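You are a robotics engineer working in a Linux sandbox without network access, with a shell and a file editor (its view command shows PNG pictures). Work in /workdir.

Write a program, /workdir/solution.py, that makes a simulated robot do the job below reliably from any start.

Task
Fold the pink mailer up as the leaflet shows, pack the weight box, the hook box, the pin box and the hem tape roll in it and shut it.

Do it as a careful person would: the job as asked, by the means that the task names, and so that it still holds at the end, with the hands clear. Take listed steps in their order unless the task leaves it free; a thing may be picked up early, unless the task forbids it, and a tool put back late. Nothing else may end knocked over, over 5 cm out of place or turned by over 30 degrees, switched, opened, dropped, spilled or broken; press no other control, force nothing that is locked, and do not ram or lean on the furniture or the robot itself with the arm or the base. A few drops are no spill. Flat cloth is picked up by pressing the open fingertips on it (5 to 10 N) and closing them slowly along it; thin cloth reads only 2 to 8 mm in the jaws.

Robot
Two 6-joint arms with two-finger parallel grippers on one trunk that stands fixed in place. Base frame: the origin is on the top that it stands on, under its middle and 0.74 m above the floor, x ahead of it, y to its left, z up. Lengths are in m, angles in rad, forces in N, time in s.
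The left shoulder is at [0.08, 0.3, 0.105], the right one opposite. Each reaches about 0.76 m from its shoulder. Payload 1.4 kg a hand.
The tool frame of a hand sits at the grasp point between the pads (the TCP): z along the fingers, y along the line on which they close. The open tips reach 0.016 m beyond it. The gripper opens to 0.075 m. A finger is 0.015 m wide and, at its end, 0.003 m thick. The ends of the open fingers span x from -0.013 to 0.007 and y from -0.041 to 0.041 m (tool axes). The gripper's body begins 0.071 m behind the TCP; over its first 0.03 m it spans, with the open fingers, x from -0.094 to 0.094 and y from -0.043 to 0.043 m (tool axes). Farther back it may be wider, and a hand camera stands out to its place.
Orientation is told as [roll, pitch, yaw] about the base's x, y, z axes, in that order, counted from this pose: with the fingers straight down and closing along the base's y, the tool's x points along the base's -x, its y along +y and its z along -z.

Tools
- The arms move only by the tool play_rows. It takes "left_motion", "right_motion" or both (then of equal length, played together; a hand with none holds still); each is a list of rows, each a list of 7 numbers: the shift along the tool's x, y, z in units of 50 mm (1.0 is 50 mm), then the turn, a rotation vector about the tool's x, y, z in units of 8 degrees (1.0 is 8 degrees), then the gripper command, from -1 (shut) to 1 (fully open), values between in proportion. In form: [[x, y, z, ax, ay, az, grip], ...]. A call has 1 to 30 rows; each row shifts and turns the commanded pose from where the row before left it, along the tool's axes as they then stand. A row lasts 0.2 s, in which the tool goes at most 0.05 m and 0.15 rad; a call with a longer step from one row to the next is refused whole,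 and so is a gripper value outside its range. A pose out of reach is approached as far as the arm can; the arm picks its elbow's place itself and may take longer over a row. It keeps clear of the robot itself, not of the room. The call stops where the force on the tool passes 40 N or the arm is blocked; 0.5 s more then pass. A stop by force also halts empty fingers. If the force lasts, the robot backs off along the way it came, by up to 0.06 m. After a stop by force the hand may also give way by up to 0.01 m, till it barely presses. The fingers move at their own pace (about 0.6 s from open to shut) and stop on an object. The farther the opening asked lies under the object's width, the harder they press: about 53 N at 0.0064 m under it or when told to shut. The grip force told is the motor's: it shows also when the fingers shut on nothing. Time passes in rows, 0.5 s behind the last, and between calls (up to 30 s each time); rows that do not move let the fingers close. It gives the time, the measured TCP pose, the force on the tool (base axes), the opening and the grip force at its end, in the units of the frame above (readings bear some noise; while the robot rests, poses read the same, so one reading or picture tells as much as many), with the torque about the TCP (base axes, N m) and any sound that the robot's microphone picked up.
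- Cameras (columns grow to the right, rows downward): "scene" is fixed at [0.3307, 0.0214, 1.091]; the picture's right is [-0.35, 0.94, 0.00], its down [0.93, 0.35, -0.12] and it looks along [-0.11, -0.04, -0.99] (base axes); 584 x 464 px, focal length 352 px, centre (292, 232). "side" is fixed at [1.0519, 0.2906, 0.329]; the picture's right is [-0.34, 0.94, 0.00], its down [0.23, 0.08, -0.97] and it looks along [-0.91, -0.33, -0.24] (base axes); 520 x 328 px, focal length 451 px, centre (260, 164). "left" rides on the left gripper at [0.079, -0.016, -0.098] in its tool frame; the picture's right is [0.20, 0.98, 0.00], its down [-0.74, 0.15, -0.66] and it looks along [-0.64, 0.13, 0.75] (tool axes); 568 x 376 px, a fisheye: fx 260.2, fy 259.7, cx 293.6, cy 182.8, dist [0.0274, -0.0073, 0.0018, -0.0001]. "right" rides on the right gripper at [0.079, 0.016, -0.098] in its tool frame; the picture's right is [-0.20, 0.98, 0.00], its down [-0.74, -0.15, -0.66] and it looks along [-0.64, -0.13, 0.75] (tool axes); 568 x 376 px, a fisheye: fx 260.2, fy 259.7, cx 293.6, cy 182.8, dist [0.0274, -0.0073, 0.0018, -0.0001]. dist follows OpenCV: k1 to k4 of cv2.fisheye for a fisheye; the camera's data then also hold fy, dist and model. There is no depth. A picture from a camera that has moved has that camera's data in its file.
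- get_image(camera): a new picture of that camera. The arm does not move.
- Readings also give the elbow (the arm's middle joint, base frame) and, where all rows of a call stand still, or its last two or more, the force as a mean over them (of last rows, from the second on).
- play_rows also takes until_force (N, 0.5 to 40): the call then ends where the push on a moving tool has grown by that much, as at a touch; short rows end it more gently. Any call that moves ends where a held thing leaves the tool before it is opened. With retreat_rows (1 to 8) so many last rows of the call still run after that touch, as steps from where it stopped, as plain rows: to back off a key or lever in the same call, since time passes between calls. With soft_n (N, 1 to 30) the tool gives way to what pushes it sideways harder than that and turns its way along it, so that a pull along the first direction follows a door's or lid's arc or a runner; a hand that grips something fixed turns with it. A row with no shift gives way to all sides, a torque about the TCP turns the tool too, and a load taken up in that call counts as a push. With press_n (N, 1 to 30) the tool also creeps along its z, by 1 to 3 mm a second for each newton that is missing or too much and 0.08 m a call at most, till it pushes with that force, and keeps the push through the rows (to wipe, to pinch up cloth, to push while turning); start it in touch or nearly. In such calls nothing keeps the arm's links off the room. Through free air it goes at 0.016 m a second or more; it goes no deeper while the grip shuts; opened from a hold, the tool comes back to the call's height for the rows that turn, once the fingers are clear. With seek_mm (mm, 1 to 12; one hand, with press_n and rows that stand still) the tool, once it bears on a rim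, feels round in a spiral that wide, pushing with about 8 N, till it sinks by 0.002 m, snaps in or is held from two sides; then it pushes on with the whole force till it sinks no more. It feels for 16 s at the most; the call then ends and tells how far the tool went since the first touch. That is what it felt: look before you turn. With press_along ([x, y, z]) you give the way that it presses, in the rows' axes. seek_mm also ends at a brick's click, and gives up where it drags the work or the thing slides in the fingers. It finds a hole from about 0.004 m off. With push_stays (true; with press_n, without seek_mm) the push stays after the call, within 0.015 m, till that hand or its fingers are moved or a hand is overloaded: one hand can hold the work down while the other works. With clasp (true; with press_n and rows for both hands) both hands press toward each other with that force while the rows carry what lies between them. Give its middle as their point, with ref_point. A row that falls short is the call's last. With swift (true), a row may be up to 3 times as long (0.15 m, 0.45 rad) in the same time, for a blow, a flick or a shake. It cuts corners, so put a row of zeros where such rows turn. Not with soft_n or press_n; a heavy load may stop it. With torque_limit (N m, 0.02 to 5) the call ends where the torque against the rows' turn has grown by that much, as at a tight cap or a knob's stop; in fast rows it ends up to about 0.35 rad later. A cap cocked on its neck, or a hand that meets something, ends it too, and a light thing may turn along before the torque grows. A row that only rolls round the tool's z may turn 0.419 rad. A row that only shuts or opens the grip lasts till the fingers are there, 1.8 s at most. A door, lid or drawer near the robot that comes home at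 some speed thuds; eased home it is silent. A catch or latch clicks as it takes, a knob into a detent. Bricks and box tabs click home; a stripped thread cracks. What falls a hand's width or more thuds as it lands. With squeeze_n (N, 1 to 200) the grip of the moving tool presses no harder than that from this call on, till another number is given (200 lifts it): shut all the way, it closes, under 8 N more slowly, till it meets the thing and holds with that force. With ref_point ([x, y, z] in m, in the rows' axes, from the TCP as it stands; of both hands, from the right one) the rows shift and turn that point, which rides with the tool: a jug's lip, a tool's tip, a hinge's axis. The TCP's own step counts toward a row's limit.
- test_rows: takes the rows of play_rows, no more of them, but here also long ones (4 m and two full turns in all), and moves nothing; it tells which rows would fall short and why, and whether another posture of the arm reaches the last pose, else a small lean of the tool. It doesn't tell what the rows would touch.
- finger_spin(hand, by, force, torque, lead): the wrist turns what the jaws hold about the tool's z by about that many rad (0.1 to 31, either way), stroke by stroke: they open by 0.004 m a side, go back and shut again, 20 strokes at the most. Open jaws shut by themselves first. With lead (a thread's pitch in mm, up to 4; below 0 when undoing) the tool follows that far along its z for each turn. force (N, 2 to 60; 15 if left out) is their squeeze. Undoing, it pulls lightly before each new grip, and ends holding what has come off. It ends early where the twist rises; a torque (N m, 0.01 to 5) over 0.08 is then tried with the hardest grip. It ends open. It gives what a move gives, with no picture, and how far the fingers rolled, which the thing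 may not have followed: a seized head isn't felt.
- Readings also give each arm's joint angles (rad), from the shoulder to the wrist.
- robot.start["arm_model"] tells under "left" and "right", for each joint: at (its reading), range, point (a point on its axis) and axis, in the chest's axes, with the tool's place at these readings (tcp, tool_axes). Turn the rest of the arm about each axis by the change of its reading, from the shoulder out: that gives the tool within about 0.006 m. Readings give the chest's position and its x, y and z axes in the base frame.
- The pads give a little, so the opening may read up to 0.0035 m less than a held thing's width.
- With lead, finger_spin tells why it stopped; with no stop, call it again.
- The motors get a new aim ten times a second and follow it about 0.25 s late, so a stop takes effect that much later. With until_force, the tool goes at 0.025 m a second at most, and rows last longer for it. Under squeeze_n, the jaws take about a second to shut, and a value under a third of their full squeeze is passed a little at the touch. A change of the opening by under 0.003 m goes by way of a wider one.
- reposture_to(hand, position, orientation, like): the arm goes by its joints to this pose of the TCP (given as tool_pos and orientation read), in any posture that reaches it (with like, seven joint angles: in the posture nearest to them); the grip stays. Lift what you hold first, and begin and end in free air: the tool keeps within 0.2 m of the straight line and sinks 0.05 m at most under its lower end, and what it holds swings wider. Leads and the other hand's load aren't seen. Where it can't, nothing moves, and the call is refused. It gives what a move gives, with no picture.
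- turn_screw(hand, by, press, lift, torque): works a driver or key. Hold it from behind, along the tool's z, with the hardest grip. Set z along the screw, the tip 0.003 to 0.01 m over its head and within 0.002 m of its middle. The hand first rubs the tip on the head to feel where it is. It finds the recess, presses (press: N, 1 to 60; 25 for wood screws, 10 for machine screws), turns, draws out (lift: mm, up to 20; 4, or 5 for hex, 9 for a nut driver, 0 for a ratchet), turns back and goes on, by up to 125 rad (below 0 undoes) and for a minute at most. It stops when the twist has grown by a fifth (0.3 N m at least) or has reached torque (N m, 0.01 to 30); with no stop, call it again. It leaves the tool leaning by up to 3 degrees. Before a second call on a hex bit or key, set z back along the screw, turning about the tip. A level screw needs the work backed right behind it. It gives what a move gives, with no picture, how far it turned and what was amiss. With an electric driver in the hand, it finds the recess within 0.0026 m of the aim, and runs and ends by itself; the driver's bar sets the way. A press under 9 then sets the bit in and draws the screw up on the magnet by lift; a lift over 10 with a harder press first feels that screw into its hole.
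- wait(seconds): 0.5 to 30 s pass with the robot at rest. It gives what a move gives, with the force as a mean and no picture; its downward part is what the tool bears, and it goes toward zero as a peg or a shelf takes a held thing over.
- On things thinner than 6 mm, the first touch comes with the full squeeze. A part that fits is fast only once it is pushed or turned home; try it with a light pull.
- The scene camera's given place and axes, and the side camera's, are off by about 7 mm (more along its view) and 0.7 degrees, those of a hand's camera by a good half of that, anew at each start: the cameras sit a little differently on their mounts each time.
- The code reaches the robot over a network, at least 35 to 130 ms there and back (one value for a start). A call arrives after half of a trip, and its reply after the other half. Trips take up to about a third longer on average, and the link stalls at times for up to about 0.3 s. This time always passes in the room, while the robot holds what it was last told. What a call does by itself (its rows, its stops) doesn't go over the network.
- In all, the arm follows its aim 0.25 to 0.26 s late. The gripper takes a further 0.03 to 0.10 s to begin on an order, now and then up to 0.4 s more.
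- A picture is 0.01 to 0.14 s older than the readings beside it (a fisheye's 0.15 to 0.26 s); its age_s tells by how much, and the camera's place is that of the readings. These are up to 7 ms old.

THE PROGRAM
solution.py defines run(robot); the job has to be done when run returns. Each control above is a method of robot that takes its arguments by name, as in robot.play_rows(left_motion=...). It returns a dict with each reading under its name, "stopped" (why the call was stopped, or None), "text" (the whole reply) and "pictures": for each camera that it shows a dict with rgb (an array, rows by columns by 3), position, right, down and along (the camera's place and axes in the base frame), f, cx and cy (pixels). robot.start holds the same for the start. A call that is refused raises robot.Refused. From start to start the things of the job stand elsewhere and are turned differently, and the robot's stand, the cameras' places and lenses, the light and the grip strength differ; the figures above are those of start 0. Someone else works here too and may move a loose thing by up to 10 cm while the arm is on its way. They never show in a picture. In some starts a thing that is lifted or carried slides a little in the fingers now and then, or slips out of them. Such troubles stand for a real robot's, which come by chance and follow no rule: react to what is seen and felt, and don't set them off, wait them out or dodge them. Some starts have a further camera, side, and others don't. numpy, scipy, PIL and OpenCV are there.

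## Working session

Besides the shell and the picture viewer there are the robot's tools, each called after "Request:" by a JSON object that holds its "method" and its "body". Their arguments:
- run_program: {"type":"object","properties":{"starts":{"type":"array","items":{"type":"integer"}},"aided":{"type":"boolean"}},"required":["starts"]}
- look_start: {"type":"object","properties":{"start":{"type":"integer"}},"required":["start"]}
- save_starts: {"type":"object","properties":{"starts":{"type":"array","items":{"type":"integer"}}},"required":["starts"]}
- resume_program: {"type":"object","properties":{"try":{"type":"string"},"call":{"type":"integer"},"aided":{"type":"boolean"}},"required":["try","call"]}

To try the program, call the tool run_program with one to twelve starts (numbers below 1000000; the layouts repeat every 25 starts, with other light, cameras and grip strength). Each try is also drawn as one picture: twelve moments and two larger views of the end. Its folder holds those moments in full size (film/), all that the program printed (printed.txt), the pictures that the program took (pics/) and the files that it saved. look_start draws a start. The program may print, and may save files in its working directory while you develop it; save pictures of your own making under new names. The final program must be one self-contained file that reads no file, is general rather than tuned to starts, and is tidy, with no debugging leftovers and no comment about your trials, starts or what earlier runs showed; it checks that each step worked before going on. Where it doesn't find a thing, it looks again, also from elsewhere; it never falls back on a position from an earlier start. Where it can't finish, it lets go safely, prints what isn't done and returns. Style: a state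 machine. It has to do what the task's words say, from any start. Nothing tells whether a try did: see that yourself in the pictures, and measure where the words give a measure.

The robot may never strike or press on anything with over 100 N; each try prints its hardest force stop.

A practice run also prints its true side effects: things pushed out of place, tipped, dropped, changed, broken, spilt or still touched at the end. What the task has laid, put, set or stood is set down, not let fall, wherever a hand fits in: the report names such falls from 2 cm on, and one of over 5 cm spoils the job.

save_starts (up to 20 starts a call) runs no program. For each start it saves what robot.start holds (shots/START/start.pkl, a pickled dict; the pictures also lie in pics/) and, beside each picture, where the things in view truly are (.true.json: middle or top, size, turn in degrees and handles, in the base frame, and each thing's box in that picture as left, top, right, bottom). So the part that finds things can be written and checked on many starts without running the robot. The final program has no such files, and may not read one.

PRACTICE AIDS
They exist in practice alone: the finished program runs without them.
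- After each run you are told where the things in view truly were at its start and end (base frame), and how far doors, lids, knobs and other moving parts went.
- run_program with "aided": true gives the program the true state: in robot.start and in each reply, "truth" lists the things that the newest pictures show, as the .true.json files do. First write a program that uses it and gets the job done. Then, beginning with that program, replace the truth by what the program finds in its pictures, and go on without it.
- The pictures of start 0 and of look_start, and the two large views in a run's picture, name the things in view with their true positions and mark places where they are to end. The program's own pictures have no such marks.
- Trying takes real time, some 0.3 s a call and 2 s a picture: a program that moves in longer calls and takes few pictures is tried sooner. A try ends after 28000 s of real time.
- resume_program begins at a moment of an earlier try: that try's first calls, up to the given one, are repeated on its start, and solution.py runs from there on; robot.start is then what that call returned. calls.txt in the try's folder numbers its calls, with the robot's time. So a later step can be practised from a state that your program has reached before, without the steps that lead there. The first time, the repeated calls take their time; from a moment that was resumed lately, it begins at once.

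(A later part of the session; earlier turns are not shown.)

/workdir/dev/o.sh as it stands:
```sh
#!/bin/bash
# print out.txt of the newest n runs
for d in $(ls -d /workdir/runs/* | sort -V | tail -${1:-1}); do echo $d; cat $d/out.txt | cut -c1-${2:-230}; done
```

```bash
cd /workdir/src; cat a_geometry.py b_arm.py c_mailer.py
```

```text
"""Fold the pink mailer, pack the four sewing notions into it and shut it.

Lengths are in millimetres and converted only where the robot is called.
"""
import cv2
import numpy as np
from scipy.spatial.transform import Rotation

SIDES = ('left', 'right')
OTHER = {'left': 'right', 'right': 'left'}
EX, EY, EZ = np.eye(3)
DOWN = np.diag([-1.0, 1.0, -1.0])


class Trouble(Exception):
    """A step could not be carried out."""


# ---------------------------------------------------------------- geometry

def vec(*values):
    return np.array(values, float)


def unit(v):
    v = np.asarray(v, float)
    return v / np.linalg.norm(v)


def sind(degrees):
    return np.sin(np.radians(degrees))


def cosd(degrees):
    return np.cos(np.radians(degrees))


def wrap(degrees):
    return (degrees + 180) % 360 - 180


def turn(rotation_vector):
    return cv2.Rodrigues(np.asarray(rotation_vector, float))[0]


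def turn_vector(matrix):
    return Rotation.from_matrix(matrix).as_rotvec()


def about(axis, degrees):
    return turn(np.asarray(axis, float) * np.radians(degrees))


def about_axis(index, radians):
    """Rotations about the x, y or z axis for an array of angles."""
    radians = np.asarray(radians, float)
    i, j = (index + 1) % 3, (index + 2) % 3
    out = np.zeros(radians.shape + (3, 3))
    out[..., index, index] = 1
    out[..., i, i] = out[..., j, j] = np.cos(radians)
    out[..., j, i] = np.sin(radians)
    out[..., i, j] = -np.sin(radians)
    return out


def lean(heading, tilt, camera):
    """Tool axes with the fingers tilted from straight down toward a heading.

    Before the tilt, the hand's camera stands out toward the heading `camera`.
    """
    return about([sind(heading), -cosd(heading), 0], tilt) @ about(EZ, camera + 180) @ DOWN


class Frame:
    """A rigid placement: axes R and origin p."""

    def __init__(self, R=np.eye(3), p=(0, 0, 0)):
        self.R, self.p = np.array(R, float), np.array(p, float)

    @staticmethod
    def flat(x, y, yaw):
        return Frame(about(EZ, yaw), (x, y, 0))

    @property
    def yaw(self):
        return np.degrees(np.arctan2(self.R[1, 0], self.R[0, 0]))

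    def __call__(self, points):
        return np.asarray(points, float) @ self.R.T + self.p

    def __matmul__(self, other):
        return Frame(self.R @ other.R, self(other.p))

    def inverse(self):
        return Frame(self.R.T, -self.R.T @ self.p)

    def local(self, points):
        return (np.asarray(points, float) - self.p) @ self.R


# ---------------------------------------------------------------- the arms
# Joints: heading, shoulder, elbow, wrist pitch, wrist yaw, roll.

BASE = {'left': vec(60, 300, 0), 'right': vec(60, -300, 0)}
MIRROR = {'left': -1, 'right': 1}
SHOULDER = vec(20, 0, 105)
UPPER_ARM = 264.0
FOREARM = vec(-60, 0, 245)
WRIST = 74.0
HAND = vec(44, 0, 166)
LOW = vec(-2.1, -1.53, 0.04, -1.535, -1.535, -2.059)
HIGH = vec(2.1, 2.05, 3.05, 1.535, 1.535, 2.059)
STIFFNESS = vec(80, 80, 80, 10, 10, 10) * 1000
DRAG = np.radians([0.22, 0.5, 0.5, 0.4, 0.38, 0.4])
FULL_GAP = 75.0
TIP = vec(-1, 0, 16)
POST_RADIUS = 32.0
FEET = [(Frame(p=base), vec(-42, -99, 0), vec(42, 99, 57)) for base in BASE.values()]


def link_frames(side, joints):
    """Axes and origins of turret, upper arm, forearm, wrist and tool."""
    q = np.atleast_2d(joints)
    turret = about_axis(2, q[:, 0])
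    upper, fore, wrist = (turret @ about_axis(1, q[:, 1:k].sum(1)) for k in (2, 3, 4))
    tool = wrist @ about_axis(0, q[:, 4]) @ about_axis(2, q[:, 5])
    shoulder = BASE[side] + turret @ SHOULDER
    elbow = shoulder + upper[:, :, 2] * UPPER_ARM
    pitch = elbow + fore @ FOREARM
    tcp = pitch + wrist[:, :, 2] * WRIST + tool @ HAND
    return [(turret, shoulder), (upper, shoulder), (fore, elbow), (wrist, pitch), (tool, tcp)]


def tool_frame(side, joints):
    R, p = link_frames(side, joints)[-1]
    return Frame(R[0], p[0])


def joint_axes(side, joints):
    """The direction of each joint's axis, and a point on it."""
    _, (upper, shoulder), (_, elbow), (wrist, pitch), (tool, _) = ((R[0], p[0]) for R, p in link_frames(side, joints))
    centre = pitch + wrist[:, 2] * WRIST
    return (np.array([EZ, upper[:, 1], upper[:, 1], upper[:, 1], wrist[:, 0], tool[:, 2]]),
            np.array([BASE[side], shoulder, elbow, pitch, centre, centre]))


def wrist_reach(joints):
    """How far out from the arm's foot the wrist's centre is."""
    q = np.cumsum(np.atleast_2d(joints)[:, 1:4], 1)
    return (SHOULDER[0] + UPPER_ARM * np.sin(q[:, 0]) + FOREARM[2] * np.sin(q[:, 1]) + FOREARM[0] * np.cos(q[:, 1])
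            + WRIST * np.sin(q[:, 2]))


def point_motion(side, joints, point):
    """How a point on the hand moves with each joint (6 by 3)."""
    axes, places = joint_axes(side, joints)
    return np.cross(axes, point - places)


def solve_joints(side, R, p):
    """Joints for tool poses, and how far (rad) each posture is inside the limits."""
    R, p = np.reshape(R, (-1, 3, 3)), np.reshape(p, (-1, 3))
    centre = p - R @ HAND - BASE[side]
    heading = np.arctan2(centre[:, 1], centre[:, 0])
    local = about_axis(2, -heading) @ R
    pitch = np.arctan2(local[:, 0, 2], local[:, 2, 2])
    pitch = (pitch + 1) % (2 * np.pi) - 1
    yaw = -np.arcsin(np.clip(local[:, 1, 2], -1, 1))
    rest = about_axis(0, -yaw) @ about_axis(1, -pitch) @ local
    roll = np.arctan2(rest[:, 1, 0], rest[:, 0, 0])
    out = np.hypot(centre[:, 0], centre[:, 1]) - WRIST * np.sin(pitch) - SHOULDER[0]
    up = centre[:, 2] - WRIST * np.cos(pitch) - SHOULDER[2]
    fore = np.linalg.norm(FOREARM)
    cosine = (out ** 2 + up ** 2 - UPPER_ARM ** 2 - fore ** 2) / (2 * UPPER_ARM * fore)
    bend = np.arccos(np.clip(cosine, -1, 1))
    shoulder = np.arctan2(out, up) - np.arctan2(fore * np.sin(bend), UPPER_ARM + fore * np.cos(bend))
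    elbow = bend + np.arctan2(-FOREARM[0], FOREARM[2])
    q = np.column_stack([heading, shoulder, elbow, pitch - shoulder - elbow, yaw, roll])
    room = np.minimum(q - LOW, HIGH - q).min(1)
    return q, np.min([room, 2 * (0.97 - cosine), (np.hypot(centre[:, 0], centre[:, 1]) - 70) / 200], 0)


def finger_balls():
    balls = []
    for z, thick, back in ((13, 4, -8), (7, 5, -12), (0, 6, -19), (-8, 7, -27), (-17, 10, -36),
                           (-28, 14, -47), (-41, 19, -60), (-56, 26, -82)):
        r = thick / 2
        count = int(np.ceil((7 - back - thick) / max(1.3 * thick, 9))) + 1
        balls += [(x, r, z, r) for x in np.linspace(back + r, 7 - r, count)]
    return np.array(balls + [(-86, 9, -65, 9), (-86, 20, -65, 9), (-1, 20, -65, 8)], float)


FINGER = finger_balls()
PALM = np.array([(x, y, -83, 14) for x in (-81, -56, -31, -7) for y in (-30, 0, 30)]
                + [(-44, 0, -115, 31), (-44, 0, -148, 32), (-82, 0, -108, 17)], float)
CAMERA = np.array([(x, 0.12 * x + 5, -118, 8) for x in (-2, 14, 30, 46, 62)] + [(86, 17, -110, 19)], float)
LINKS = [np.array(balls, float) for balls in (
    [(-20, 0, -80, 40), (-15, 0, -40, 40), (0, 18, 0, 38), (0, -18, 0, 38)],
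    [(0, 0, z, 36) for z in (45, 90, 135, 180, 222)] + [(0, 16, 264, 38), (0, -16, 264, 38)],
    [(-40, 0, 25, 40)] + [(-60, 0, z, 33) for z in (60, 105, 150, 195)] + [(-60, 12, 245, 35), (-60, -12, 245, 35)],
    [(-20, 0, 35, 34), (-45, 0, 74, 35), (-5, 0, 70, 33)])]
FINGER_COUNT = 2 * len(FINGER)
HAND_COUNT = FINGER_COUNT + len(PALM) + len(CAMERA)
RADII = np.concatenate([part[:, 3] for part in [FINGER, FINGER, PALM, CAMERA] + LINKS])
MARGINS = np.concatenate([0.17 * (TIP[2] - FINGER[:, 2])] * 2 + [np.full(len(RADII) - FINGER_COUNT, 15.0)])
MOVING = np.r_[0:HAND_COUNT, HAND_COUNT + len(LINKS[0]):len(RADII)]
TURRET = slice(HAND_COUNT, HAND_COUNT + len(LINKS[0]) + len(LINKS[1]))


def arm_balls(side, joints, gaps):
    """Centres of the balls that stand for an arm, for each posture."""
    frames = link_frames(side, joints)
    count = len(frames[0][0])
    finger = FINGER[:, :3] + np.broadcast_to(gaps, count)[:, None, None] / 2 * EY
    fixed = np.vstack([PALM[:, :3], CAMERA[:, :3] * [1, MIRROR[side], 1]])
    hand = np.concatenate([finger, finger * [1, -1, 1], np.broadcast_to(fixed, (count,) + fixed.shape)], 1)
    parts = [hand] + [link[:, :3] for link in LINKS]
    return np.concatenate([part @ R.transpose(0, 2, 1) + p[:, None]
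                           for part, (R, p) in zip(parts, frames[-1:] + frames[:-1])], 1)


def ball_gaps(a, a_radii, b, b_radii):
    """The least gap between two sets of balls, for each posture."""
    square = (a ** 2).sum(-1)[..., :, None] + (b ** 2).sum(-1)[..., None, :] - 2 * a @ np.swapaxes(b, -1, -2)
    return (np.sqrt(np.maximum(square, 0)) - a_radii[:, None] - b_radii).min((-1, -2))


def robot_gaps(balls, other_balls=None):
    """The least gap to the camera post, the arm's own turret and the other arm's postures."""
    post = (np.hypot(balls[..., 0], balls[..., 1]) - RADII - POST_RADIUS).min(-1)
    own = ball_gaps(balls[:, :HAND_COUNT], RADII[:HAND_COUNT], balls[:, TURRET], RADII[TURRET])
    gaps = np.minimum(post, own)
    for other in () if other_balls is None else other_balls:
        gaps = np.minimum(gaps, ball_gaps(balls, RADII, other, RADII))
    return gaps


# ---------------------------------------------------------------- the mailer
# Its frame: the origin under the floor's middle, x along the front wall, y toward the lid.

CARD = 3.0
HALF_LENGTH, HALF_WIDTH = 98.0, 64.0
EAR_HINGE, WING_HINGE = 95.0, 87.0
TOP_HINGE, INNER_HINGE, FLAP_END = 163.5, 170.5, 233.0
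LID_HINGE, TUCK_HINGE = 129.3, 254.0
END = {'left': -1, 'right': 1}


class Panel:
    """A piece of card: its outline on the flat blank and the crease that carries it."""

    def __init__(self, outline, parent=None, hinge=(0, 0), outward=(1, 0)):
        self.outline = np.column_stack([np.array(outline, float), np.full(len(outline), CARD / 2)])
        self.rim = np.vstack([np.linspace(a, b, int(np.linalg.norm(b - a) / 30) + 1, endpoint=False)
                              for a, b in zip(self.outline, np.roll(self.outline, -1, 0))])
        self.parent = parent
        self.hinge = vec(*hinge, CARD / 2)
        self.outward = vec(*outward, 0)
        self.axis = np.cross(self.outward, EZ)
        self.low, self.high = self.outline.min(0) - EZ * CARD / 2, self.outline.max(0) + EZ * CARD / 2


def rectangle(x0, x1, y0, y1):
    return [(x0, y0), (x1, y0), (x1, y1), (x0, y1)]


def symmetric(half):
    return half + [(-x, y) for x, y in reversed(half)]


def cut_blank():
    panels = {
        'floor': Panel(rectangle(-HALF_LENGTH, HALF_LENGTH, -HALF_WIDTH, HALF_WIDTH)),
        'front wall': Panel(symmetric([(EAR_HINGE, -HALF_WIDTH), (EAR_HINGE, -128.5), (10.5, -128.5), (8.5, -122),
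                                       (3.5, -118.5)]), 'floor', (0, -HALF_WIDTH), (0, -1)),
        'back wall': Panel(rectangle(-EAR_HINGE, EAR_HINGE, HALF_WIDTH, LID_HINGE),
                           'floor', (0, HALF_WIDTH), (0, 1)),
        'lid': Panel(rectangle(-WING_HINGE, WING_HINGE, LID_HINGE, TUCK_HINGE),
                     'back wall', (0, LID_HINGE), (0, 1)),
        'tuck flap': Panel(symmetric([(80, TUCK_HINGE), (80, 288), (77, 300), (69, 309), (57, 312)]),
                           'lid', (0, TUCK_HINGE), (0, 1)),
    }
    ear = [(EAR_HINGE, 67.5), (152, 67.5), (152, 111), (128, 126), (EAR_HINGE, 127)]
    wing = [(WING_HINGE, 131), (97, 135), (107, 142), (118, 154), (137, 186), (137, 228), (WING_HINGE, 247)]
    for side, s in END.items():
        def add(name, outline, parent, hinge):
            panels[f'{side} {name}'] = Panel([(s * x, y) for x, y in outline], parent, (s * hinge, 0), (s, 0))
        add('front ear', [(x, -y) for x, y in ear], 'front wall', EAR_HINGE)
        add('back ear', ear, 'back wall', EAR_HINGE)
        add('outer wall', rectangle(HALF_LENGTH, TOP_HINGE, -66, 66), 'floor', HALF_LENGTH)
        add('wall top', rectangle(TOP_HINGE, INNER_HINGE, -62, 62), f'{side} outer wall', TOP_HINGE)
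        add('inner wall', rectangle(INNER_HINGE, FLAP_END, -61.5, 61.5), f'{side} wall top', INNER_HINGE)
        add('lid wing', wing, 'lid', WING_HINGE)
    return panels


PANELS = cut_blank()
CREASES = list(PANELS)[1:]


def spring_back(peak):
    """The angle at which a crease comes to rest after a fold as far as `peak`."""
    return 0.55 * max(0.0, peak - 12)


def crease_torque(name, angle):
    """What it takes (N mm) to fold a crease this far for the first time."""
    panel = PANELS[name]
    pinched = 50 * max(0, angle - 134) if name in ('front wall', 'back wall') else 0
    return 1.3 * np.ptp(panel.outline @ panel.axis) * np.radians(angle - spring_back(angle)) + pinched


class Mailer:
    """Where the mailer lies and how far (degrees) each crease is folded."""

    def __init__(self, frame, angles=None):
        self.frame = frame
        self.angles = {**dict.fromkeys(CREASES, 0.0), **(angles or {})}

    def folded(self, angles):
        return Mailer(self.frame, {**self.angles, **angles})

    def panel_frames(self):
        """For each panel, the placement that takes its flat outline to where it is."""
        frames = {'floor': self.frame}
        for name in CREASES:
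            panel = PANELS[name]
            R = about(panel.axis, self.angles[name])
            frames[name] = frames[panel.parent] @ Frame(R, panel.hinge - R @ panel.hinge)
        return frames

    def moved(self, frame):
        return Mailer(frame, self.angles)

    def rim_points(self):
        return np.vstack([frame(PANELS[name].rim) for name, frame in self.panel_frames().items()])

    def blocks(self, without=()):
        return [(frame, PANELS[name].low, PANELS[name].high)
                for name, frame in self.panel_frames().items() if name not in without]


def block_gaps(balls, radii, blocks):
    """The least gap between balls and blocks (placement, low corner, high corner)."""
    gaps = np.full(balls.shape[:-1], np.inf)
    for frame, low, high in blocks:
        local = frame.local(balls)
        gaps = np.minimum(gaps, np.linalg.norm(local - np.clip(local, low, high), axis=-1))
    return (gaps - radii).min(-1)
```

```bash
cd /workdir/src; cat d_motion.py e_plan.py dev_rig.py fake.py mk.sh o.sh lg.py
```

```text
# ---------------------------------------------------------------- moving

ROW_TURN = 0.115
FAST, STEADY, SLOW = 38.0, 10.0, 4.0


class Aim:
    """A tool pose to pass through, with the finger gap, the pace (mm a row) and the fingertips' push (N)."""

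    def __init__(self, pose, gap, step=STEADY, push=(0, 0, 0)):
        self.pose, self.gap, self.step, self.push = pose, gap, step, np.array(push, float)


def between(start, end, share):
    """The tool pose a share of the way from one to another, the fingertips going straight."""
    R = start.R @ turn(turn_vector(start.R.T @ end.R) * share)
    return Frame(R, start(TIP) * (1 - share) + end(TIP) * share - R @ TIP)


def row_count(start, end, step, swing=ROW_TURN):
    distance = max(np.linalg.norm(end.p - start.p), np.linalg.norm(end(TIP) - start(TIP)))
    return max(1, int(np.ceil(max(distance / step, np.linalg.norm(turn_vector(start.R.T @ end.R)) / swing))))


def joint_line(a, b, step=0.07):
    return np.linspace(a, b, int(np.abs(b - a).max() / step) + 2)


def joints_of(side, pose):
    return solve_joints(side, pose.R, pose.p)[0][0]


class Rig:
    """The two arms. Poses are true ones: the joints' bias, drag and give are made up for."""

    def __init__(self, robot):
        self.robot = robot
        self.reply = robot.start
        self.bias = {side: np.zeros(6) for side in SIDES}
        self.slack = {side: np.zeros(6) for side in SIDES}
        self.sent, self.told = {}, {}
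        for side in SIDES:
            self.take_over(side, min(FULL_GAP, self.gap(side)))
        self.random = np.random.default_rng(0)

    def take_over(self, side, gap):
        self.sent[side] = self.read(side)
        self.told[side] = Aim(self.pose(side), gap)

    def read(self, side):
        R = Rotation.from_euler('xyz', self.reply[f'{side}_orientation']).as_matrix() @ DOWN
        return Frame(R, 1000 * np.array(self.reply[f'{side}_tool_pos']))

    def gap(self, side):
        return 1000 * self.reply[f'{side}_finger_gap']

    def joints(self, side):
        return joints_of(side, self.read(side)) + self.bias[side]

    def pose(self, side):
        return tool_frame(side, self.joints(side))

    def balls(self, side):
        return arm_balls(side, self.joints(side), self.gap(side))

    def call(self, name, **arguments):
        try:
            return getattr(self.robot, name)(**arguments)
        except self.robot.Refused as refusal:
            raise Trouble(f'{name} was refused: {refusal}')

    def rest(self, seconds=0.5):
        self.reply = self.call('wait', seconds=seconds)

    def rows(self, side, way):
        """One aim for each row of a way."""
        last, rows = self.told[side], []
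        for aim in way:
            count = max(row_count(last.pose, aim.pose, aim.step), int(np.linalg.norm(aim.push - last.push) / 3))
            for share in np.arange(1, count + 1) / count:
                rows.append(Aim(between(last.pose, aim.pose, share), last.gap + (aim.gap - last.gap) * share,
                                aim.step, last.push + (aim.push - last.push) * share))
            last = aim
        return rows

    def command(self, side, aim):
        """The pose to ask for so that the soft, dragging joints come to rest at the aim."""
        q = joints_of(side, aim.pose)
        self.slack[side] = np.clip(self.slack[side] + 3 * (q - joints_of(side, self.told[side].pose)) / DRAG, -1, 1)
        self.told[side] = aim
        give = point_motion(side, q, aim.pose(TIP)) @ aim.push / STIFFNESS
        return tool_frame(side, np.clip(q - self.bias[side] + DRAG * self.slack[side] + give, LOW, HIGH))

    def play(self, rows, **options):
        """Play rows of aims for one hand or both; the shorter list waits at its end."""
        motions = {side: [] for side in rows}
        for k in range(max(map(len, rows.values()))):
            aims = {side: some[min(k, len(some) - 1)] for side, some in rows.items()}
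            goals = {side: self.command(side, aim) for side, aim in aims.items()}
            for left in range(max(row_count(self.sent[side], goals[side], 48, 0.147) for side in rows), 0, -1):
                for side, aim in aims.items():
                    pose, self.sent[side] = self.sent[side], between(self.sent[side], goals[side], 1 / left)
                    spin = np.degrees(turn_vector(pose.R.T @ self.sent[side].R))
                    grip = np.clip(2 * aim.gap / FULL_GAP - 1, -1, 1)
                    motions[side].append([float(v) for v in (*pose.local(self.sent[side].p) / 50, *spin / 8, grip)])
        for first in range(0, max(map(len, motions.values())), 30):
            part = {f'{side}_motion': motion[first:first + 30] for side, motion in motions.items()}
            self.reply = self.call('play_rows', **part, **options)
            why = self.reply['stopped'] or next((key for key in self.reply if 'out of reach' in key), None)
            if why:
                for side in SIDES if self.reply['stopped'] else rows:
                    self.take_over(side, self.told[side].gap)
                raise Trouble(f'the arm was held up: {why}')

    def move(self, side, way, **options):
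        self.play({side: self.rows(side, way)}, **options)

    def load(self, side):
        """The push (N) that would explain how far the fingertips are from where they were sent."""
        q = self.joints(side)
        torque = (joints_of(side, self.sent[side]) + self.bias[side] - q) * STIFFNESS
        noise = DRAG * STIFFNESS
        motion = point_motion(side, q, self.pose(side)(TIP))
        return np.linalg.lstsq(motion / noise[:, None], torque / noise, rcond=None)[0]

    def clearance(self, side, joints, gap, blocks, other=None):
        """Gaps to the table and the things on it, and to the robot, for each posture."""
        balls = arm_balls(side, joints, gap)
        things = block_gaps(balls[:, MOVING], RADII[MOVING], blocks)
        return things, robot_gaps(balls, self.balls(OTHER[side]) if other is None else other)

    def route(self, side, start, goal, gap, blocks, margin=18.0):
        """Postures that lead through free air from one posture to another."""
        ends = self.clearance(side, np.array([start, goal]), gap, blocks)

        def free(a, b):
            q = joint_line(a, b)
            away = [np.abs(q - end).max(1) * 120 for end in (start, goal)]
            for gaps, at_ends, wanted in zip(self.clearance(side, q, gap, blocks), ends, (margin, 25.0)):
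                if (gaps < np.minimum(wanted, np.minimum(at_ends[0] + away[0] / 3, at_ends[1] + away[1] / 3) - 2)).any():
                    return False
            return wrist_reach(q).min() > 65

        def shifted(q, shifts):
            pose = tool_frame(side, q)
            moved, room = solve_joints(side, [pose.R] * len(shifts), pose.p + np.array(shifts))
            return list(np.clip(moved, LOW + 0.03, HIGH - 0.03)[room > -0.3])

        if free(start, goal):
            return [start, goal]
        trees = []
        for end in (start, goal):
            back = -tool_frame(side, end).R[:, 2]
            ways = [way * reach for reach in (40, 90, 150) for way in (EZ, back, unit(EZ + back))]
            trees.append([[end]] + [[end, q] for q in shifted(end, ways) if free(end, q)])

        def length(chain):
            return np.abs(np.diff(chain, axis=0)).max(1).sum()

        for chain in sorted((a + b[::-1] for a in trees[0] for b in trees[1]), key=length)[1:40]:
            if all(free(a, b) for a, b in zip(chain, chain[1:])):
                return chain
        for attempt in range(300):
            via = start + (goal - start) * self.random.uniform(size=6) + self.random.normal(size=6) * 0.35
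            via = np.clip(via - vec(0, 0.25, 0.2, 0, 0, 0), LOW + 0.1, HIGH - 0.1)
            via[2] = max(via[2], 0.7)
            if min(gaps[0] for gaps in self.clearance(side, via, gap, blocks)) < 25:
                continue
            reached = []
            for tree in trees:
                nearest = sorted(tree, key=lambda chain: np.abs(chain[-1] - via).max())[:3]
                reached.append(next((chain + [via] for chain in nearest if free(chain[-1], via)), None))
                if reached[-1]:
                    tree.append(reached[-1])
            if all(reached):
                return reached[0] + reached[1][-2::-1]
        raise Trouble(f'no free way for the {side} arm')

    def travel_rows(self, side, goal, gap, blocks, margin=18.0):
        last = self.told[side].pose
        (start, end), room = solve_joints(side, [last.R, goal.R], [last.p, goal.p])
        if room[1] < 0:
            raise Trouble(f'a pose is out of the {side} arm\'s reach')
        widest = max(gap, self.told[side].gap)
        chain = self.route(side, np.clip(start, LOW + 0.01, HIGH - 0.01), end, widest, blocks, margin)
        way = []
        for a, b in zip(chain, chain[1:]):
            fine = [tool_frame(side, q) for q in joint_line(a, b, 0.015)]
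            for here, ahead in zip(fine, fine[1:] + [None]):
                if ahead is None or row_count(last, ahead, FAST) > 1:
                    way.append(Aim(here, gap, FAST))
                    last = here
        return self.rows(side, way)

    def travel(self, side, goal, gap, blocks, margin=18.0):
        self.play({side: self.travel_rows(side, goal, gap, blocks, margin)})


# ---------------------------------------------------------------- choosing postures

ANY_AXES = np.array([lean(heading, tilt, camera)
                     for tilt, count in ((0, 1), (12, 6), (24, 12), (36, 16), (48, 20), (60, 24))
                     for heading in np.arange(count) * 360 / count for camera in range(0, 360, 24)])


def shortfall(values, wanted, scale):
    return (np.maximum(0, wanted - values) / scale) ** 2


def at_tip(R, point):
    """The tool pose that has the middle between the fingertips at a point."""
    return Frame(R, point - R @ TIP)


def backed(side, pose, distance):
    """The pose drawn back along the fingers, leaning as far as the joints' limits make it."""
    tip = pose(TIP - EZ * distance)
    for _ in range(12):
        pose = tool_frame(side, np.clip(joints_of(side, at_tip(pose.R, tip)), LOW + 0.05, HIGH - 0.05))
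    return pose


def rate(side, axes, tips, gap, blocks, others=None):
    """Joints for tool axes and fingertip places, and how cramped each posture is."""
    q, room = solve_joints(side, axes, tips - axes @ TIP)
    cost = np.full(len(q), np.inf)
    ok = room > 0.07
    if ok.any():
        balls = arm_balls(side, q[ok], gap)
        cost[ok] = (shortfall(room[ok], 0.3, 0.12) + shortfall(robot_gaps(balls, others), 35, 5)
                    + shortfall(block_gaps(balls[:, MOVING], (RADII + MARGINS)[MOVING], blocks), 0, 2.5))
    return q, cost


def cheapest_chain(states, costs, weights):
    """One state from each stage, so that the states' costs and the steps between them are least."""
    total, back, last = None, [], None
    for stage, cost in zip(states, costs):
        keep = np.argsort(cost)[:min(450, np.isfinite(cost).sum())]
        if not len(keep):
            raise Trouble('a place is out of reach')
        here = stage[keep] * weights
        if last is None:
            total, came = cost[keep], None
        else:
            steps = total[:, None] + ((last[:, None] - here) ** 2).sum(-1)
            total, came = steps.min(0) + cost[keep], steps.argmin(0)
        back.append((keep, came))
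        last = here
    index, chain = total.argmin(), []
    for keep, came in reversed(back):
        chain.append(keep[index])
        index = index if came is None else came[index]
    return chain[::-1], total.min()


class Stop:
    """A place for the shut fingertips, what is in the way there, and how they push."""

    def __init__(self, point, blocks, step=STEADY, push=(0, 0, 0)):
        self.point, self.blocks, self.step, self.push = point, blocks, step, np.array(push, float)


def plan_stroke(side, stops, others=None):
    """Aims that lead the shut fingertips through the stops with the hand well clear, and their cost."""
    rated = [rate(side, ANY_AXES, stop.point, 0, stop.blocks, others) for stop in stops]
    costs = [cost + (np.linalg.norm(np.cross(ANY_AXES @ HAND, stop.push), axis=1) / 900) ** 2
             for stop, (_, cost) in zip(stops, rated)]
    chain, cost = cheapest_chain([q for q, _ in rated], costs, vec(3, 3, 3, 3, 3, 2.2))
    print('   stroke', side, round(cost), ' '.join(str(round(c[k])) for c, k in zip(costs, chain)), ' | '.join(d for d,_ in __import__('itertools').groupby(describe(ANY_AXES[k]) for k in chain)))
    return [Aim(at_tip(ANY_AXES[k], stop.point), 0, stop.step, stop.push) for k, stop in zip(chain, stops)], cost


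def plan_press(side, points, blocks, others=None):
    """Tool axes that suit pressing down on all the points, and their cost."""
    cost = sum(rate(side, ANY_AXES, point + EZ * 3, 0, blocks, others)[1] for point in points)
    cost = cost + (np.linalg.norm(np.cross(ANY_AXES @ HAND, EZ), axis=1) / 70) ** 2
    print('   press', side, np.round(cost.min()), describe(ANY_AXES[cost.argmin()]))
    return ANY_AXES[cost.argmin()], cost.min()


def swept_balls(side, aims):
    poses = [aim.pose for aim in aims]
    q, _ = solve_joints(side, [pose.R for pose in poses], [pose.p for pose in poses])
    return arm_balls(side, q, np.array([aim.gap for aim in aims]))


def describe(R):
    z = R[:, 2]
    return '%d>%d c%d' % (round(np.degrees(np.arccos(-z[2]))), np.degrees(np.arctan2(z[1], z[0])), np.degrees(np.arctan2(R[1, 0], R[0, 0])))


import pickle, builtins, time
_out = open('out.txt', 'w')
def print(*a, **k):
    builtins.print(*a, **k, file=_out, flush=True)
np.set_printoptions(precision=1, suppress=True, linewidth=200)
LOG = []; STATE = None
SHORT = {n: ''.join(w[0] for w in n.split()) if n != 'lid' else 'lid' for n in CREASES}
class Spy:
    """Wraps the robot: logs every call and keeps the newest truth."""
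    def __init__(self, robot):
        self.robot, self.start, self.Refused = robot, robot.start, robot.Refused
        self.job = None; self.n = 0; self.angles = dict.fromkeys(CREASES, 0.0); self.things = {}; self.fresh = set(); self.last = robot.start
        
        if STATE: self.angles.update(STATE['angles']); self.things.update(STATE['things']); self.n=STATE['n']
        self.take(robot.start); LOG.append(dict(n=0, name='start', r=robot.start))
    def take(self, r):
        self.fresh = set()
        for t in r.get('truth') or []:
            self.things[t['name']] = t
            if t['name'].startswith('pink') and 'now' in t: self.angles[t['name'][12:]] = t['now']; self.fresh.add(t['name'][12:])
    def __getattr__(self, name):
        def call(**kw):
            r = getattr(self.robot, name)(**kw); self.n += 1; self.take(r)
            if 'left_tool_pos' in r: self.last = r
            LOG.append(dict(n=self.n, name=name, kw=kw, r=r, last=self.last, angles=dict(self.angles), fresh=set(self.fresh), state=self.state()))
            odd = [k + ': ' + str(r[k])[:150] for k in r if not (k.startswith(('left_', 'right_', 'chest')) or 'joints allow' in k or k in ('text', 't', 'truth', 'pictures', 'stopped', 'stops so far', 'arm_model', 'taken'))]
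            if r.get('stopped') or odd: print('   !', self.n, r.get('stopped'), odd)
            return r
        return call
    def state(self):
        if not self.job: return None
        g=self.job.rig; f=lambda F:(F.R.tolist(),F.p.tolist())
        return dict(sent={s:f(g.sent[s]) for s in SIDES},told={s:(f(a.pose),float(a.gap),a.push.tolist()) for s,a in g.told.items()},slack={s:g.slack[s].tolist() for s in SIDES},
            angles={k:float(v) for k,v in self.angles.items()},things={k:v for k,v in self.things.items() if k in ('pink mailer','notions order tray') or k.endswith((' box','roll'))},hold=self.job.hold and (self.job.hold[0],HANDLE_GRIPS.index(self.job.hold[1])))
    def mailer(self):
        t = self.things['pink mailer']
        return Mailer(Frame.flat(t['centre'][0] * 1e3, t['centre'][1] * 1e3, t['yaw']), self.angles)
    def tell(self, tag=''):
        t = self.things.get('pink mailer')
        if t: print(f'  [{self.n} t={self.last["t"]:.0f}] {tag}', [round(v * 1e3) for v in t['centre']], t['yaw'], 'tilt', t['tilt'], ' '.join(f'{SHORT[k]}={v:.0f}' for k, v in self.angles.items() if abs(v) > 1.5 and k in self.fresh))
BIASES={(402,228):([-3.1,.3,1.8,.1,-1.7,2.],[-1,.3,.8,-1.3,-1.4,1.1]),(529,265):([-1.4,.65,1.05,.35,-.85,1.45],[-.45,-1.7,3.2,-3.7,1.6,-1.9]),
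  (121,525):([.1,1,-.8,.7,1.6,-1.2],[-1,.1,0,-.8,-1.1,-.9])}
BIAS={s:np.zeros(6) for s in SIDES}
def aided_job(spy):
    t=spy.things['notions order tray']; key=tuple(round(v*1e3) for v in t['centre'][:2]); rig=Rig(spy)
    if key in BIASES: BIAS.update(right=np.radians(BIASES[key][0]),left=np.radians(BIASES[key][1]))
    rig.bias=BIAS
    for s in SIDES: rig.take_over(s,rig.told[s].gap)
    if STATE and STATE.get('sent'):
        for s in SIDES:
            rig.sent[s]=Frame(*STATE['sent'][s]); p,g,push=STATE['told'][s]; rig.told[s]=Aim(Frame(*p),g,push=push); rig.slack[s]=np.array(STATE['slack'][s])
    tray=(Frame.flat(*key,t['yaw']),vec(-103,-80,0),vec(103,80,26))
    edge=Frame.flat(318,90,90) if key[1]>500 else Frame.flat(225,-225,45) if key!=(324,191) else Frame.flat(260,-260,45)
    return rig,edge,tray
def run(robot):
    spy = Spy(robot)
    try:
        main(spy)
    finally:
        pickle.dump(LOG, open('log.pkl', 'wb'))
"""Kinematic stand-in for the robot, to dry-run solution.py offline."""
import pickle,sys,numpy as np
exec(open('/workdir/solution.py').read())
import sys; _out=sys.stdout
class Fake:
    class Refused(Exception): pass
    def __init__(self,start):
        self.start=start; self.r=dict(start); rig=Rig(self); self.T={s:rig.read(s) for s in SIDES}; self.r['stopped']=None
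    def put(self,s,T,gap):
        q,room=solve_joints(s,T.R,T.p); q=q[0]; m=MIRROR[s]
        if room[0]<0: print('   FAKE: out of reach',s,np.round(q,2).tolist())
        self.T[s]=T; self.r[s+'_tool_pos']=list(T.p/1e3); self.r[s+'_orientation']=list(Rotation.from_matrix(T.R@DOWN).as_euler('xyz'))
        self.r[s+'_joint angles']=[m*q[0],q[1],0,q[2],q[3],m*q[4]+np.pi/2,m*q[5]]; self.r[s+'_finger_gap']=gap/1e3
    def play_rows(self,left_motion=None,right_motion=None,**kw):
        n=len(left_motion or right_motion); worst=1e9; low=1e9
        for k in range(n):
            for s,m in (('left',left_motion),('right',right_motion)):
                if m:
                    r=np.array(m[k]); assert np.linalg.norm(r[:3])<=1 and np.linalg.norm(r[3:6])*np.radians(8)<=.15
                    self.put(s,self.T[s]@Frame(turn(r[3:6]*np.radians(8)),r[:3]*50),(r[6]+1)*37.5)
            rig=Rig.__new__(Rig); rig.reply=self.r; rig.bias=BIAS; b={s:rig.balls(s) for s in SIDES}
            worst=min(worst,robot_gaps(b['left'],b['right'])[0],robot_gaps(b['right'])[0])
            low=min(low,*[(b[s][0,FINGER_COUNT:HAND_COUNT,2]-RADII[FINGER_COUNT:HAND_COUNT]).min() for s in SIDES])
        if worst<20 or low<8: print('   FAKE: robot gap %.0f, table gap %.0f'%(worst,low))
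        self.r['t']+=n*.2+.6; self.r=dict(self.r); return self.r
    def wait(self,seconds): self.r['t']+=seconds; return self.r
    def get_image(self,camera): return dict(pictures={camera:self.start['pictures'][camera]},truth=self.r.get('truth'))
def load_start(arg):
    import json,glob
    if ':' in arg:
        d,n=arg.split(':'); L=pickle.load(open(glob.glob(f'/workdir/runs/{d}*/log.pkl')[0],'rb')); e=[e for e in L if e['n']==int(n)][0]
        return {**L[0]['r'],**e['last'],'pictures':L[0]['r']['pictures']}
    s=pickle.load(open(f'/workdir/shots/{arg}/start.pkl','rb')); s['truth']=sum([json.load(open(f))['things'] for f in glob.glob(f'/workdir/shots/{arg}/pics/*.true.json')],[]); return s
if __name__=='__main__':
    for a in sys.argv[1:]:
        f=Fake(load_start(a)); t=time.time(); main(Spy(f)); print('robot time',round(f.r['t']),'cpu',round(time.time()-t,1))
#!/bin/bash
# mk.sh xN.py [RUN CALL]
cd /workdir/src; cat [a-z]_*.py dev_rig.py dev_job.py $1 > ../solution.py
[ -n "$2" ] && python3 - $2 $3 >> ../solution.py <<'EOP'
import sys,pickle,glob
L=pickle.load(open(glob.glob(f'../runs/{sys.argv[1]}*/log.pkl')[0],'rb')); e=[e for e in L if e['n']==int(sys.argv[2])][0]
st=e.get('state') or dict(angles=e['angles'],things={t['name']:t for t in L[0]['r']['truth'] if t['name']=='notions order tray'})
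print('STATE =',repr({**st,'n':e['n']}))
EOP
python3 -m py_compile ../solution.py
#!/bin/bash
# print out.txt of the newest n runs, compactly
for d in $(ls -d /workdir/runs/* | sort -V | tail -${1:-1}); do echo $d; cat $d/out.txt | sed -E 's/ +/ /g; s/\[ /[/g; s/ \]/]/g; s/ t=[0-9]+\]/]/; s/ tilt 0//; s/([0-9])\.[0-9]?([] ])/\1\2/g' | cut -c1-${2:-230}; done
"""lg.py RUN first last : print logged calls"""
import sys,pickle,glob,numpy as np
for f in ('a_geometry','b_arm','c_mailer'): exec(open(f+'.py').read())
np.set_printoptions(precision=1,suppress=True,linewidth=200)
L=pickle.load(open(glob.glob(f'../runs/{sys.argv[1]}*/log.pkl')[0],'rb'))
for e in L:
    if int(sys.argv[2])<=e['n']<=int(sys.argv[3]) and 'kw' in e:
        r=e['last']; m=[t for t in e['r'].get('truth',[]) if t['name']=='pink mailer']
        print(e['n'],e['name'],{k:len(v) if isinstance(v,list) else v for k,v in e['kw'].items()},*[f"{s[0]} {np.array(r[s+'_tool_pos'])*1e3} F{np.array(r[s+'_wrist_force'])} g{r[s+'_finger_gap']*1e3:.1f}" for s in SIDES],m and (m[0]['centre'],m[0]['yaw']))
```

Request:
{"method": "resume_program", "body": {"try": "036_start0", "call": 35, "aided": true}}

```text
start 0: the program ran to its end; ended at 248 s after 71 calls; force stops 0; side effects: hem mailer flap is still touched; picture: runs/037_start0/film.png
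truly, at the start (base frame, m): pink mailer middle [0.092, -0.106, 0.002], turned 45.0 degrees; weight box middle [0.339, 0.238, 0.014], turned -42.0 degrees; pink mailer inside top [0.089, -0.103, 0.003], turned 45.0 degrees; hook box middle [0.41, 0.164, 0.015], turned -49.0 degrees; pin box middle [0.395, 0.292, 0.014], turned -44.0 degrees; hem tape roll middle [0.466, 0.219, 0.015], turned -46.0 degrees; notions order tray middle [0.402, 0.228, 0.005], turned -46.0 degrees; bobbin cover middle [0.481, 0.403, 0.018], turned 45.0 degrees; thread guide post middle [0.431, 0.445, 0.027], turned 45.0 degrees; bobbin case middle [0.544, 0.332, 0.007], turned 45.0 degrees; pin rack middle [0.484, 0.442, 0.009], turned 45.0 degrees; spool felt middle [0.528, 0.45, 0.015], turned 45.0 degrees; spool pin middle [0.481, 0.495, 0.051], turned 45.0 degrees; wound bobbin middle [0.594, 0.382, 0.006], turned 45.0 degrees; hem guide middle [0.629, 0.31, 0.008], turned 45.0 degrees; pink mailer right front ear middle [0.247, -0.086, 0.002], turned to -0.0 degrees (shut 90.0, open 0.0)
truly, at the end (base frame, m): pink mailer middle [0.144, -0.089, 0.002], turned -78.0 degrees; weight box middle [0.339, 0.238, 0.014], turned -42.0 degrees; pink mailer inside top [0.148, -0.088, 0.003], turned -78.0 degrees; hook box middle [0.41, 0.164, 0.015], turned -49.0 degrees; pin box middle [0.395, 0.292, 0.014], turned -44.0 degrees; hem tape roll middle [0.466, 0.219, 0.015], turned -46.0 degrees; pink mailer left lid wing middle [0.198, 0.037, 0.124], turned to -1.0 degrees (shut 90.0, open 0.0); pink mailer back wall middle [0.201, -0.077, 0.034], turned to 100.2 degrees (shut 90.0, open 0.0); pink mailer right back ear middle [0.225, -0.198, 0.032], turned to 4.1 degrees (shut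 90.0, open 0.0); pink mailer right front ear middle [0.127, -0.198, 0.035], turned to 73.1 degrees (shut 90.0, open 0.0); pink mailer left back ear middle [0.187, 0.045, 0.034], turned to -22.2 degrees (shut 90.0, open 0.0); pink mailer right outer wall middle [0.171, -0.217, 0.002], turned to 0.7 degrees (shut 90.0, open 0.0); pink mailer lid middle [0.22, -0.072, 0.123], turned to -33.9 degrees (shut 90.0, open 0.0); pink mailer right lid wing middle [0.243, -0.181, 0.124], turned to 1.3 degrees (shut 90.0, open 0.0); pink mailer front wall middle [0.079, -0.102, 0.034], turned to 85.5 degrees (shut 90.0, open 0.0); pink mailer right wall top middle [0.179, -0.252, 0.002], turned to 0.3 degrees (shut 90.0, open 0.0)
truly, parts that move: pink mailer right front ear turns from 90 (shut) to 0 (open) degrees: -0 at the start, -26.5 to 146.9 on the way, 73.1 at the end; pink mailer front wall turns from 90 (shut) to 0 (open) degrees: 0 at the start, 0 to 147.7 on the way, 85.5 at the end; pink mailer back wall turns from 90 (shut) to 0 (open) degrees: -0 at the start, -0 to 155 on the way, 100.2 at the end; pink mailer right outer wall turns from 90 (shut) to 0 (open) degrees: 0 at the start, -9 to 0.7 on the way, 0.7 at the end; pink mailer right back ear turns from 90 (shut) to 0 (open) degrees: 0 at the start, -58.1 to 31 on the way, 4.1 at the end; pink mailer right wall top turns from 90 (shut) to 0 (open) degrees: 0 at the start, 0 to 0.3 on the way, 0.3 at the end; pink mailer left outer wall turns from 90 (shut) to 0 (open) degrees: 0 at the start, 0 to 4.5 on the way, 0 at the end; pink mailer left front ear turns from 90 (shut) to 0 (open) degrees: -0 at the start, -26.5 to -0 on the way, -10.6 at the end
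```

```bash
cd /workdir/src; ./o.sh 1 200; tail -5 ../runs/037_start0/printed.txt
```

```text
/workdir/runs/037_start0
 [35] [235, -78, 2] -138 fw=87 rfe=-10
 stroke right 12 0 0 0 1 0 0 0 0 0 0 0 0 0 0 0 0 48>72 c130 | 60>75 c138 | 60>90 c160 | 60>105 c-166 | 48>108 c-149 | 36>112 c-125
 press left 26 24>0 c-141
 stroke right 12 0 0 0 1 0 0 0 0 0 0 0 0 1 0 0 0 48>72 c130 | 60>75 c138 | 60>90 c160 | 60>105 c-166 | 48>108 c-149 | 36>112 c-146
 [39] 0 err [0 -0 -0] load [-1 -0 -1] |0.0| [235, -78, 2] -138 fw=87 rfe=-10
 [40] 1 err [4 0 -3] load [-3 -1 -0] |0.0| [234, -76, 2] -137 fw=87 rfe=-10
 [41] 2 err [3 -1 -8] load [-1 -0 1] |0.0| [234, -75, 2] -136 fw=86 bw=18 lid=11 rfe=-10
 [42] 3 err [0 4 -3] load [-2 -2 -0] |0.0| [234, -74, 2] -136 fw=86 bw=35 lid=11 rfe=-10
 [43] 4 err [-2 6 -3] load [0 -2 0] |0.0| [234, -74, 2] -136 fw=86 bw=43 lid=8 rfe=-10
 [44] 5 err [-0 -1 7] load [-1 -7 -2] |4.3| [234, -74, 2] -136 fw=86 bw=67 rfe=-10
 [45] 6 err [-0 -7 6] load [0 -4 -1] |5.9| [234, -74, 2] -136 fw=86 bw=91 rfe=-10
 [46] 7 err [0 -5 5] load [-0 -9 -5] |9.6| [234, -74, 2] -136 fw=86 bw=110 lid=-14 rfe=-10
 [47] 8 err [-0 -9 4] load [1 -7 -9] |12.8| [234, -74, 2] -136 fw=86 bw=128 lid=-41 rfe=-10
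 [48] 9 err [0 -11 1] load [2 -6 -10] |19.2| [234, -74, 2] -136 fw=86 bw=136 lid=-50 rfe=-10 rbe=-2
 [49] 10 err [0 -12 -0] load [2 -8 -15] |25.6| [234, -74, 2] -136 fw=86 bw=142 lid=-58 rfe=-10 rbe=-14
 [50] 11 err [2 -13 -3] load [2 -9 -21] |32.0| [234, -74, 2] -136 fw=86 bw=148 lid=-65 rfe=-10 rbe=-28
 [51] held [234, -74, 2] -136 fw=86 bw=155 lid=-74 rfe=-10 rbe=-58
 [52] 0 err [2 -1 -1] load [-0 1 0] |0.0| [234, -75, 2] -136 fw=86 bw=124 lid=-40 rfe=-10 rbe=-29
 [53] 1 err [0 -0 -0] load [0 1 1] |0.0| [234, -75, 2] -136 fw=86 bw=107 lid=-36 rfe=-10 rbe=-29
 [54] 2 err [-0 -1 0] load [0 1 1] |0.0| [234, -75, 2] -136 fw=86 bw=89 lid=-36 rfe=-10 rbe=-29
 [56] back [234, -75, 2] -136 fw=86 bw=82 lid=-35 rfe=-10 rbe=-29
 way 0 [(235, -75, 0)]
 stroke right 12 1 3 2 0 0 0 1 0 0 36>45 c-146 | 36>22 c-140 | 48>18 c-136 | 48>18 c-170 | 36>22 c-170
 legs 0.0
 [('left', '33>24 c171', -50, 2)]
 gap 2.3
 [61] carried [233, -74, 2] -138 fw=75 bw=80 lid=-36 lfe=-10 lbe=-29
 stroke right 27 3 10 5 1 0 0 1 0 0 0>0 c-144 | 24>29 c-143 | 36>22 c-140 | 48>18 c-136 | 48>18 c-170
 [64] 0 err [-3 -6 3] load [-0 1 -1] |0.4| [236, -76, 2] -137 fw=74 bw=79 lfe=-10 rfe=13 rbe=-29
 [65] 1 err [-2 -9 2] load [-0 2 -0] |0.8| [240, -78, 3] -136 tilt 1 fw=73 bw=78 lfe=-10 rfe=24 rbe=-29
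 [66] 2 err [1 -3 -0] load [-2 1 -1] |1.1| [243, -77, 3] -136 tilt 1 fw=73 bw=78 lfe=-10 rfe=46 rbe=-29
 [67] 3 err [-0 -1 1] load [-3 0 -3] |1.5| [243, -77, 2] -136 tilt 1 fw=73 bw=78 lfe=-10 rfe=82 rbe=-29
 [68] 4 err [0 -1 -1] load [-3 -0 -3] |1.8| [242, -75, 2] -136 fw=74 bw=78 lfe=-10 rfe=112 rbe=-30
 [69] 5 err [0 -3 -0] load [-2 -0 -1] |2.2| [240, -74, 2] -137 fw=75 bw=78 lfe=-10 rfe=147 rbe=-31
 [70] 6 err [1 1 -0] load [1 -0 3] |0.0| [240, -74, 2] -137 fw=75 bw=78 lfe=-10 rfe=112 rbe=-31
 [71] 7 err [0 0 0] load [1 -0 3] |0.0| [240, -74, 2] -137 fw=75 bw=78 lfe=-10 rfe=74 rbe=-31
 [71] ear [240, -74, 2] -137 fw=75 bw=78 lfe=-10 rfe=74 rbe=-31
 way 0 [(240, -80, 0), (230, -80, 0), (240, -80, 0), (240, -80, 0)]
 stroke right 8 2 2 0 0 0 0 0 0 0 48>108 c60 | 36>90 c97
 legs 0.0
 [('left', '33>24 c171', -50, 5)]
 [73] carried [239, -80, 2] -90 fw=75 bw=80 lfe=-10 lbe=-29 rfe=74 rbe=-29
 stroke right 6 1 1 0 0 0 0 0 0 0 48>108 c60 | 36>90 c97
 [75] 0 err [-0 0 -0] load [1 -0 0] |0.0| [240, -81, 2] -90 fw=75 bw=80 lfe=-10 rbe=-10
 [76] 1 err [-1 -0 0] load [1 -0 0] |0.6| [240, -81, 2] -90 fw=75 lfe=-10 rfe=74 rbe=12
 [77] 2 err [1 0 -1] load [-3 -0 -1] |1.0| [239, -81, 2] -90 fw=76 bw=90 lfe=-10 rfe=74 rbe=29
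 [78] 3 err [3 14 -0] load [-5 -2 -1] |1.4| [239, -81, 4] -90 tilt 2 fw=77 bw=94 lfe=-10 rfe=74 rbe=31
 [79] 4 err [7 23 -1] load [-8 -3 -2] |1.8| [240, -79, 7] -89 tilt 5 fw=80 bw=96 lid=-40 lfe=-10 rfe=74 rbe=16 rlw=-4
 [80] 5 err [6 28 8] load [-11 -0 -10] |2.2| [252, -66, 16] -81 tilt 11 fw=86 bw=111 lid=-40 lfe=-10 low=2 rfe=74 rbe=13 row=-4
 [81] 6 err [2 19 4] load [-1 -3 -2] |0.0| [245, -70, 24] -84 tilt 18 fw=93 bw=103 lid=-40 lfe=-10 low=4 rfe=74 rbe=9 row=-5 rlw=-4
 [82] 7 err [4 11 -3] load [0 -2 1] |0.0| [242, -82, 31] -88 tilt 21 fw=94 bw=95 lid=-32 lfe=-10 low=3 rfe=73 rbe=6 row=-9 rlw=-4
 [82] ear [242, -82, 31] -88 tilt 21 fw=94 bw=95 lid=-32 lfe=-10 low=3 rfe=73 rbe=6 row=-9 rlw=-4
 stroke left 4 0 0 0 0 0 0 1 0 0 48>-90 c64 | 48>-90 c98
 legs 0.0
 [('right', '15>180 c0', 50, 1)]
 gap 0.0
 stroke left 4 0 1 0 0 0 0 0 0 0 48>-90 c64 | 48>-90 c98
 [90] 0 err [-0 0 -1] load [-2 -0 3] |0.4| [197, -60, 2] -98 fw=81 bw=81 lfe=-11 rfe=73 rbe=4
 [91] 1 err [1 2 0] load [-1 -0 2] |0.8| [197, -60, 2] -98 fw=81 lfe=-11 lbe=-29 rfe=73 rbe=4
 [92] 2 err [3 2 2] load [-1 -0 2] |1.1| [197, -60, 2] -98 fw=81 lfe=-11 lbe=-29 rfe=73 rbe=4
 [93] 3 err [5 0 4] load [-1 -0 2] |1.5| [197, -60, 2] -98 fw=81 bw=81 lfe=-11 lbe=-29 rfe=73 rbe=4
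 [94] 4 err [5 -3 4] load [0 0 -0] |1.8| [197, -60, 2] -98 fw=81 bw=81 lfe=-11 lbe=-29 rfe=73 rbe=4
 [95] 5 err [3 -9 2] load [1 0 -1] |2.2| [197, -60, 2] -98 fw=81 bw=81 lfe=-11 lbe=-29 rfe=73 rbe=4
 [96] 6 err [0 -1 -0] load [-2 0 2] |0.0| [197, -60, 2] -98 fw=81 bw=81 lfe=-11 lbe=-29 rfe=73 rbe=4
 [97] 7 err [-0 -1 -0] load [-3 -0 3] |0.0| [197, -60, 2] -98 fw=81 bw=81 lfe=-11 lbe=-29 rfe=73 rbe=4
 [97] ear [197, -60, 2] -98 fw=81 bw=81 lfe=-11 lbe=-29 rfe=73 rbe=4
 stroke left 10 0 1 0 0 0 0 1 0 0 60>-120 c146 | 48>-108 c105 | 48>-108 c72
 legs 0.0
 [('right', '15>180 c0', 50, 1)]
 stroke left 10 0 1 0 0 0 0 1 0 0 60>-120 c146 | 48>-108 c105 | 48>-108 c72
 [99] 0 err [0 -0 -2] load [-1 1 0] |0.0| [192, -60, 2] -94 fw=81 bw=81 lbe=-20 rfe=73 rbe=4
 [100] 1 err [-0 -3 -1] load [1 -0 0] |0.6| [182, -62, 2] -89 fw=81 bw=81 lbe=-20 rfe=73 rbe=4
 [101] 2 err [2 -4 1] load [0 0 -1] |1.0| [158, -73, 2] -81 fw=81 bw=93 lid=-35 lbe=-22 rfe=73 rbe=4
 [102] 3 err [4 -1 2] load [0 -0 -0] |1.4| [152, -77, 2] -79 fw=81 bw=95 lid=-34 lbe=-22 rfe=73 rbe=4
 [103] 4 err [7 6 7] load [1 0 -3] |1.8| [146, -80, 2] -78 fw=81 bw=103 lid=-34 lbe=-22 llw=-2 rfe=73 rbe=4
 [104] 5 err [6 11 8] load [1 0 -3] |2.2| [142, -93, 2] -82 fw=83 bw=104 lid=-37 lbe=-22 rfe=73 rbe=4
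 [105] 6 err [-1 0 -3] load [-2 -0 3] |0.0| [143, -87, 4] -78 tilt 1 fw=85 bw=103 lid=-35 lbe=-22 rfe=73 rbe=4
 [106] 7 err [-1 -1 -2] load [-2 -0 3] |0.0| [144, -89, 2] -78 fw=86 bw=100 lid=-34 lbe=-22 rfe=73 rbe=4
 [106] ear [144, -89, 2] -78 fw=86 bw=100 lid=-34 lbe=-22 rfe=73 rbe=4
```

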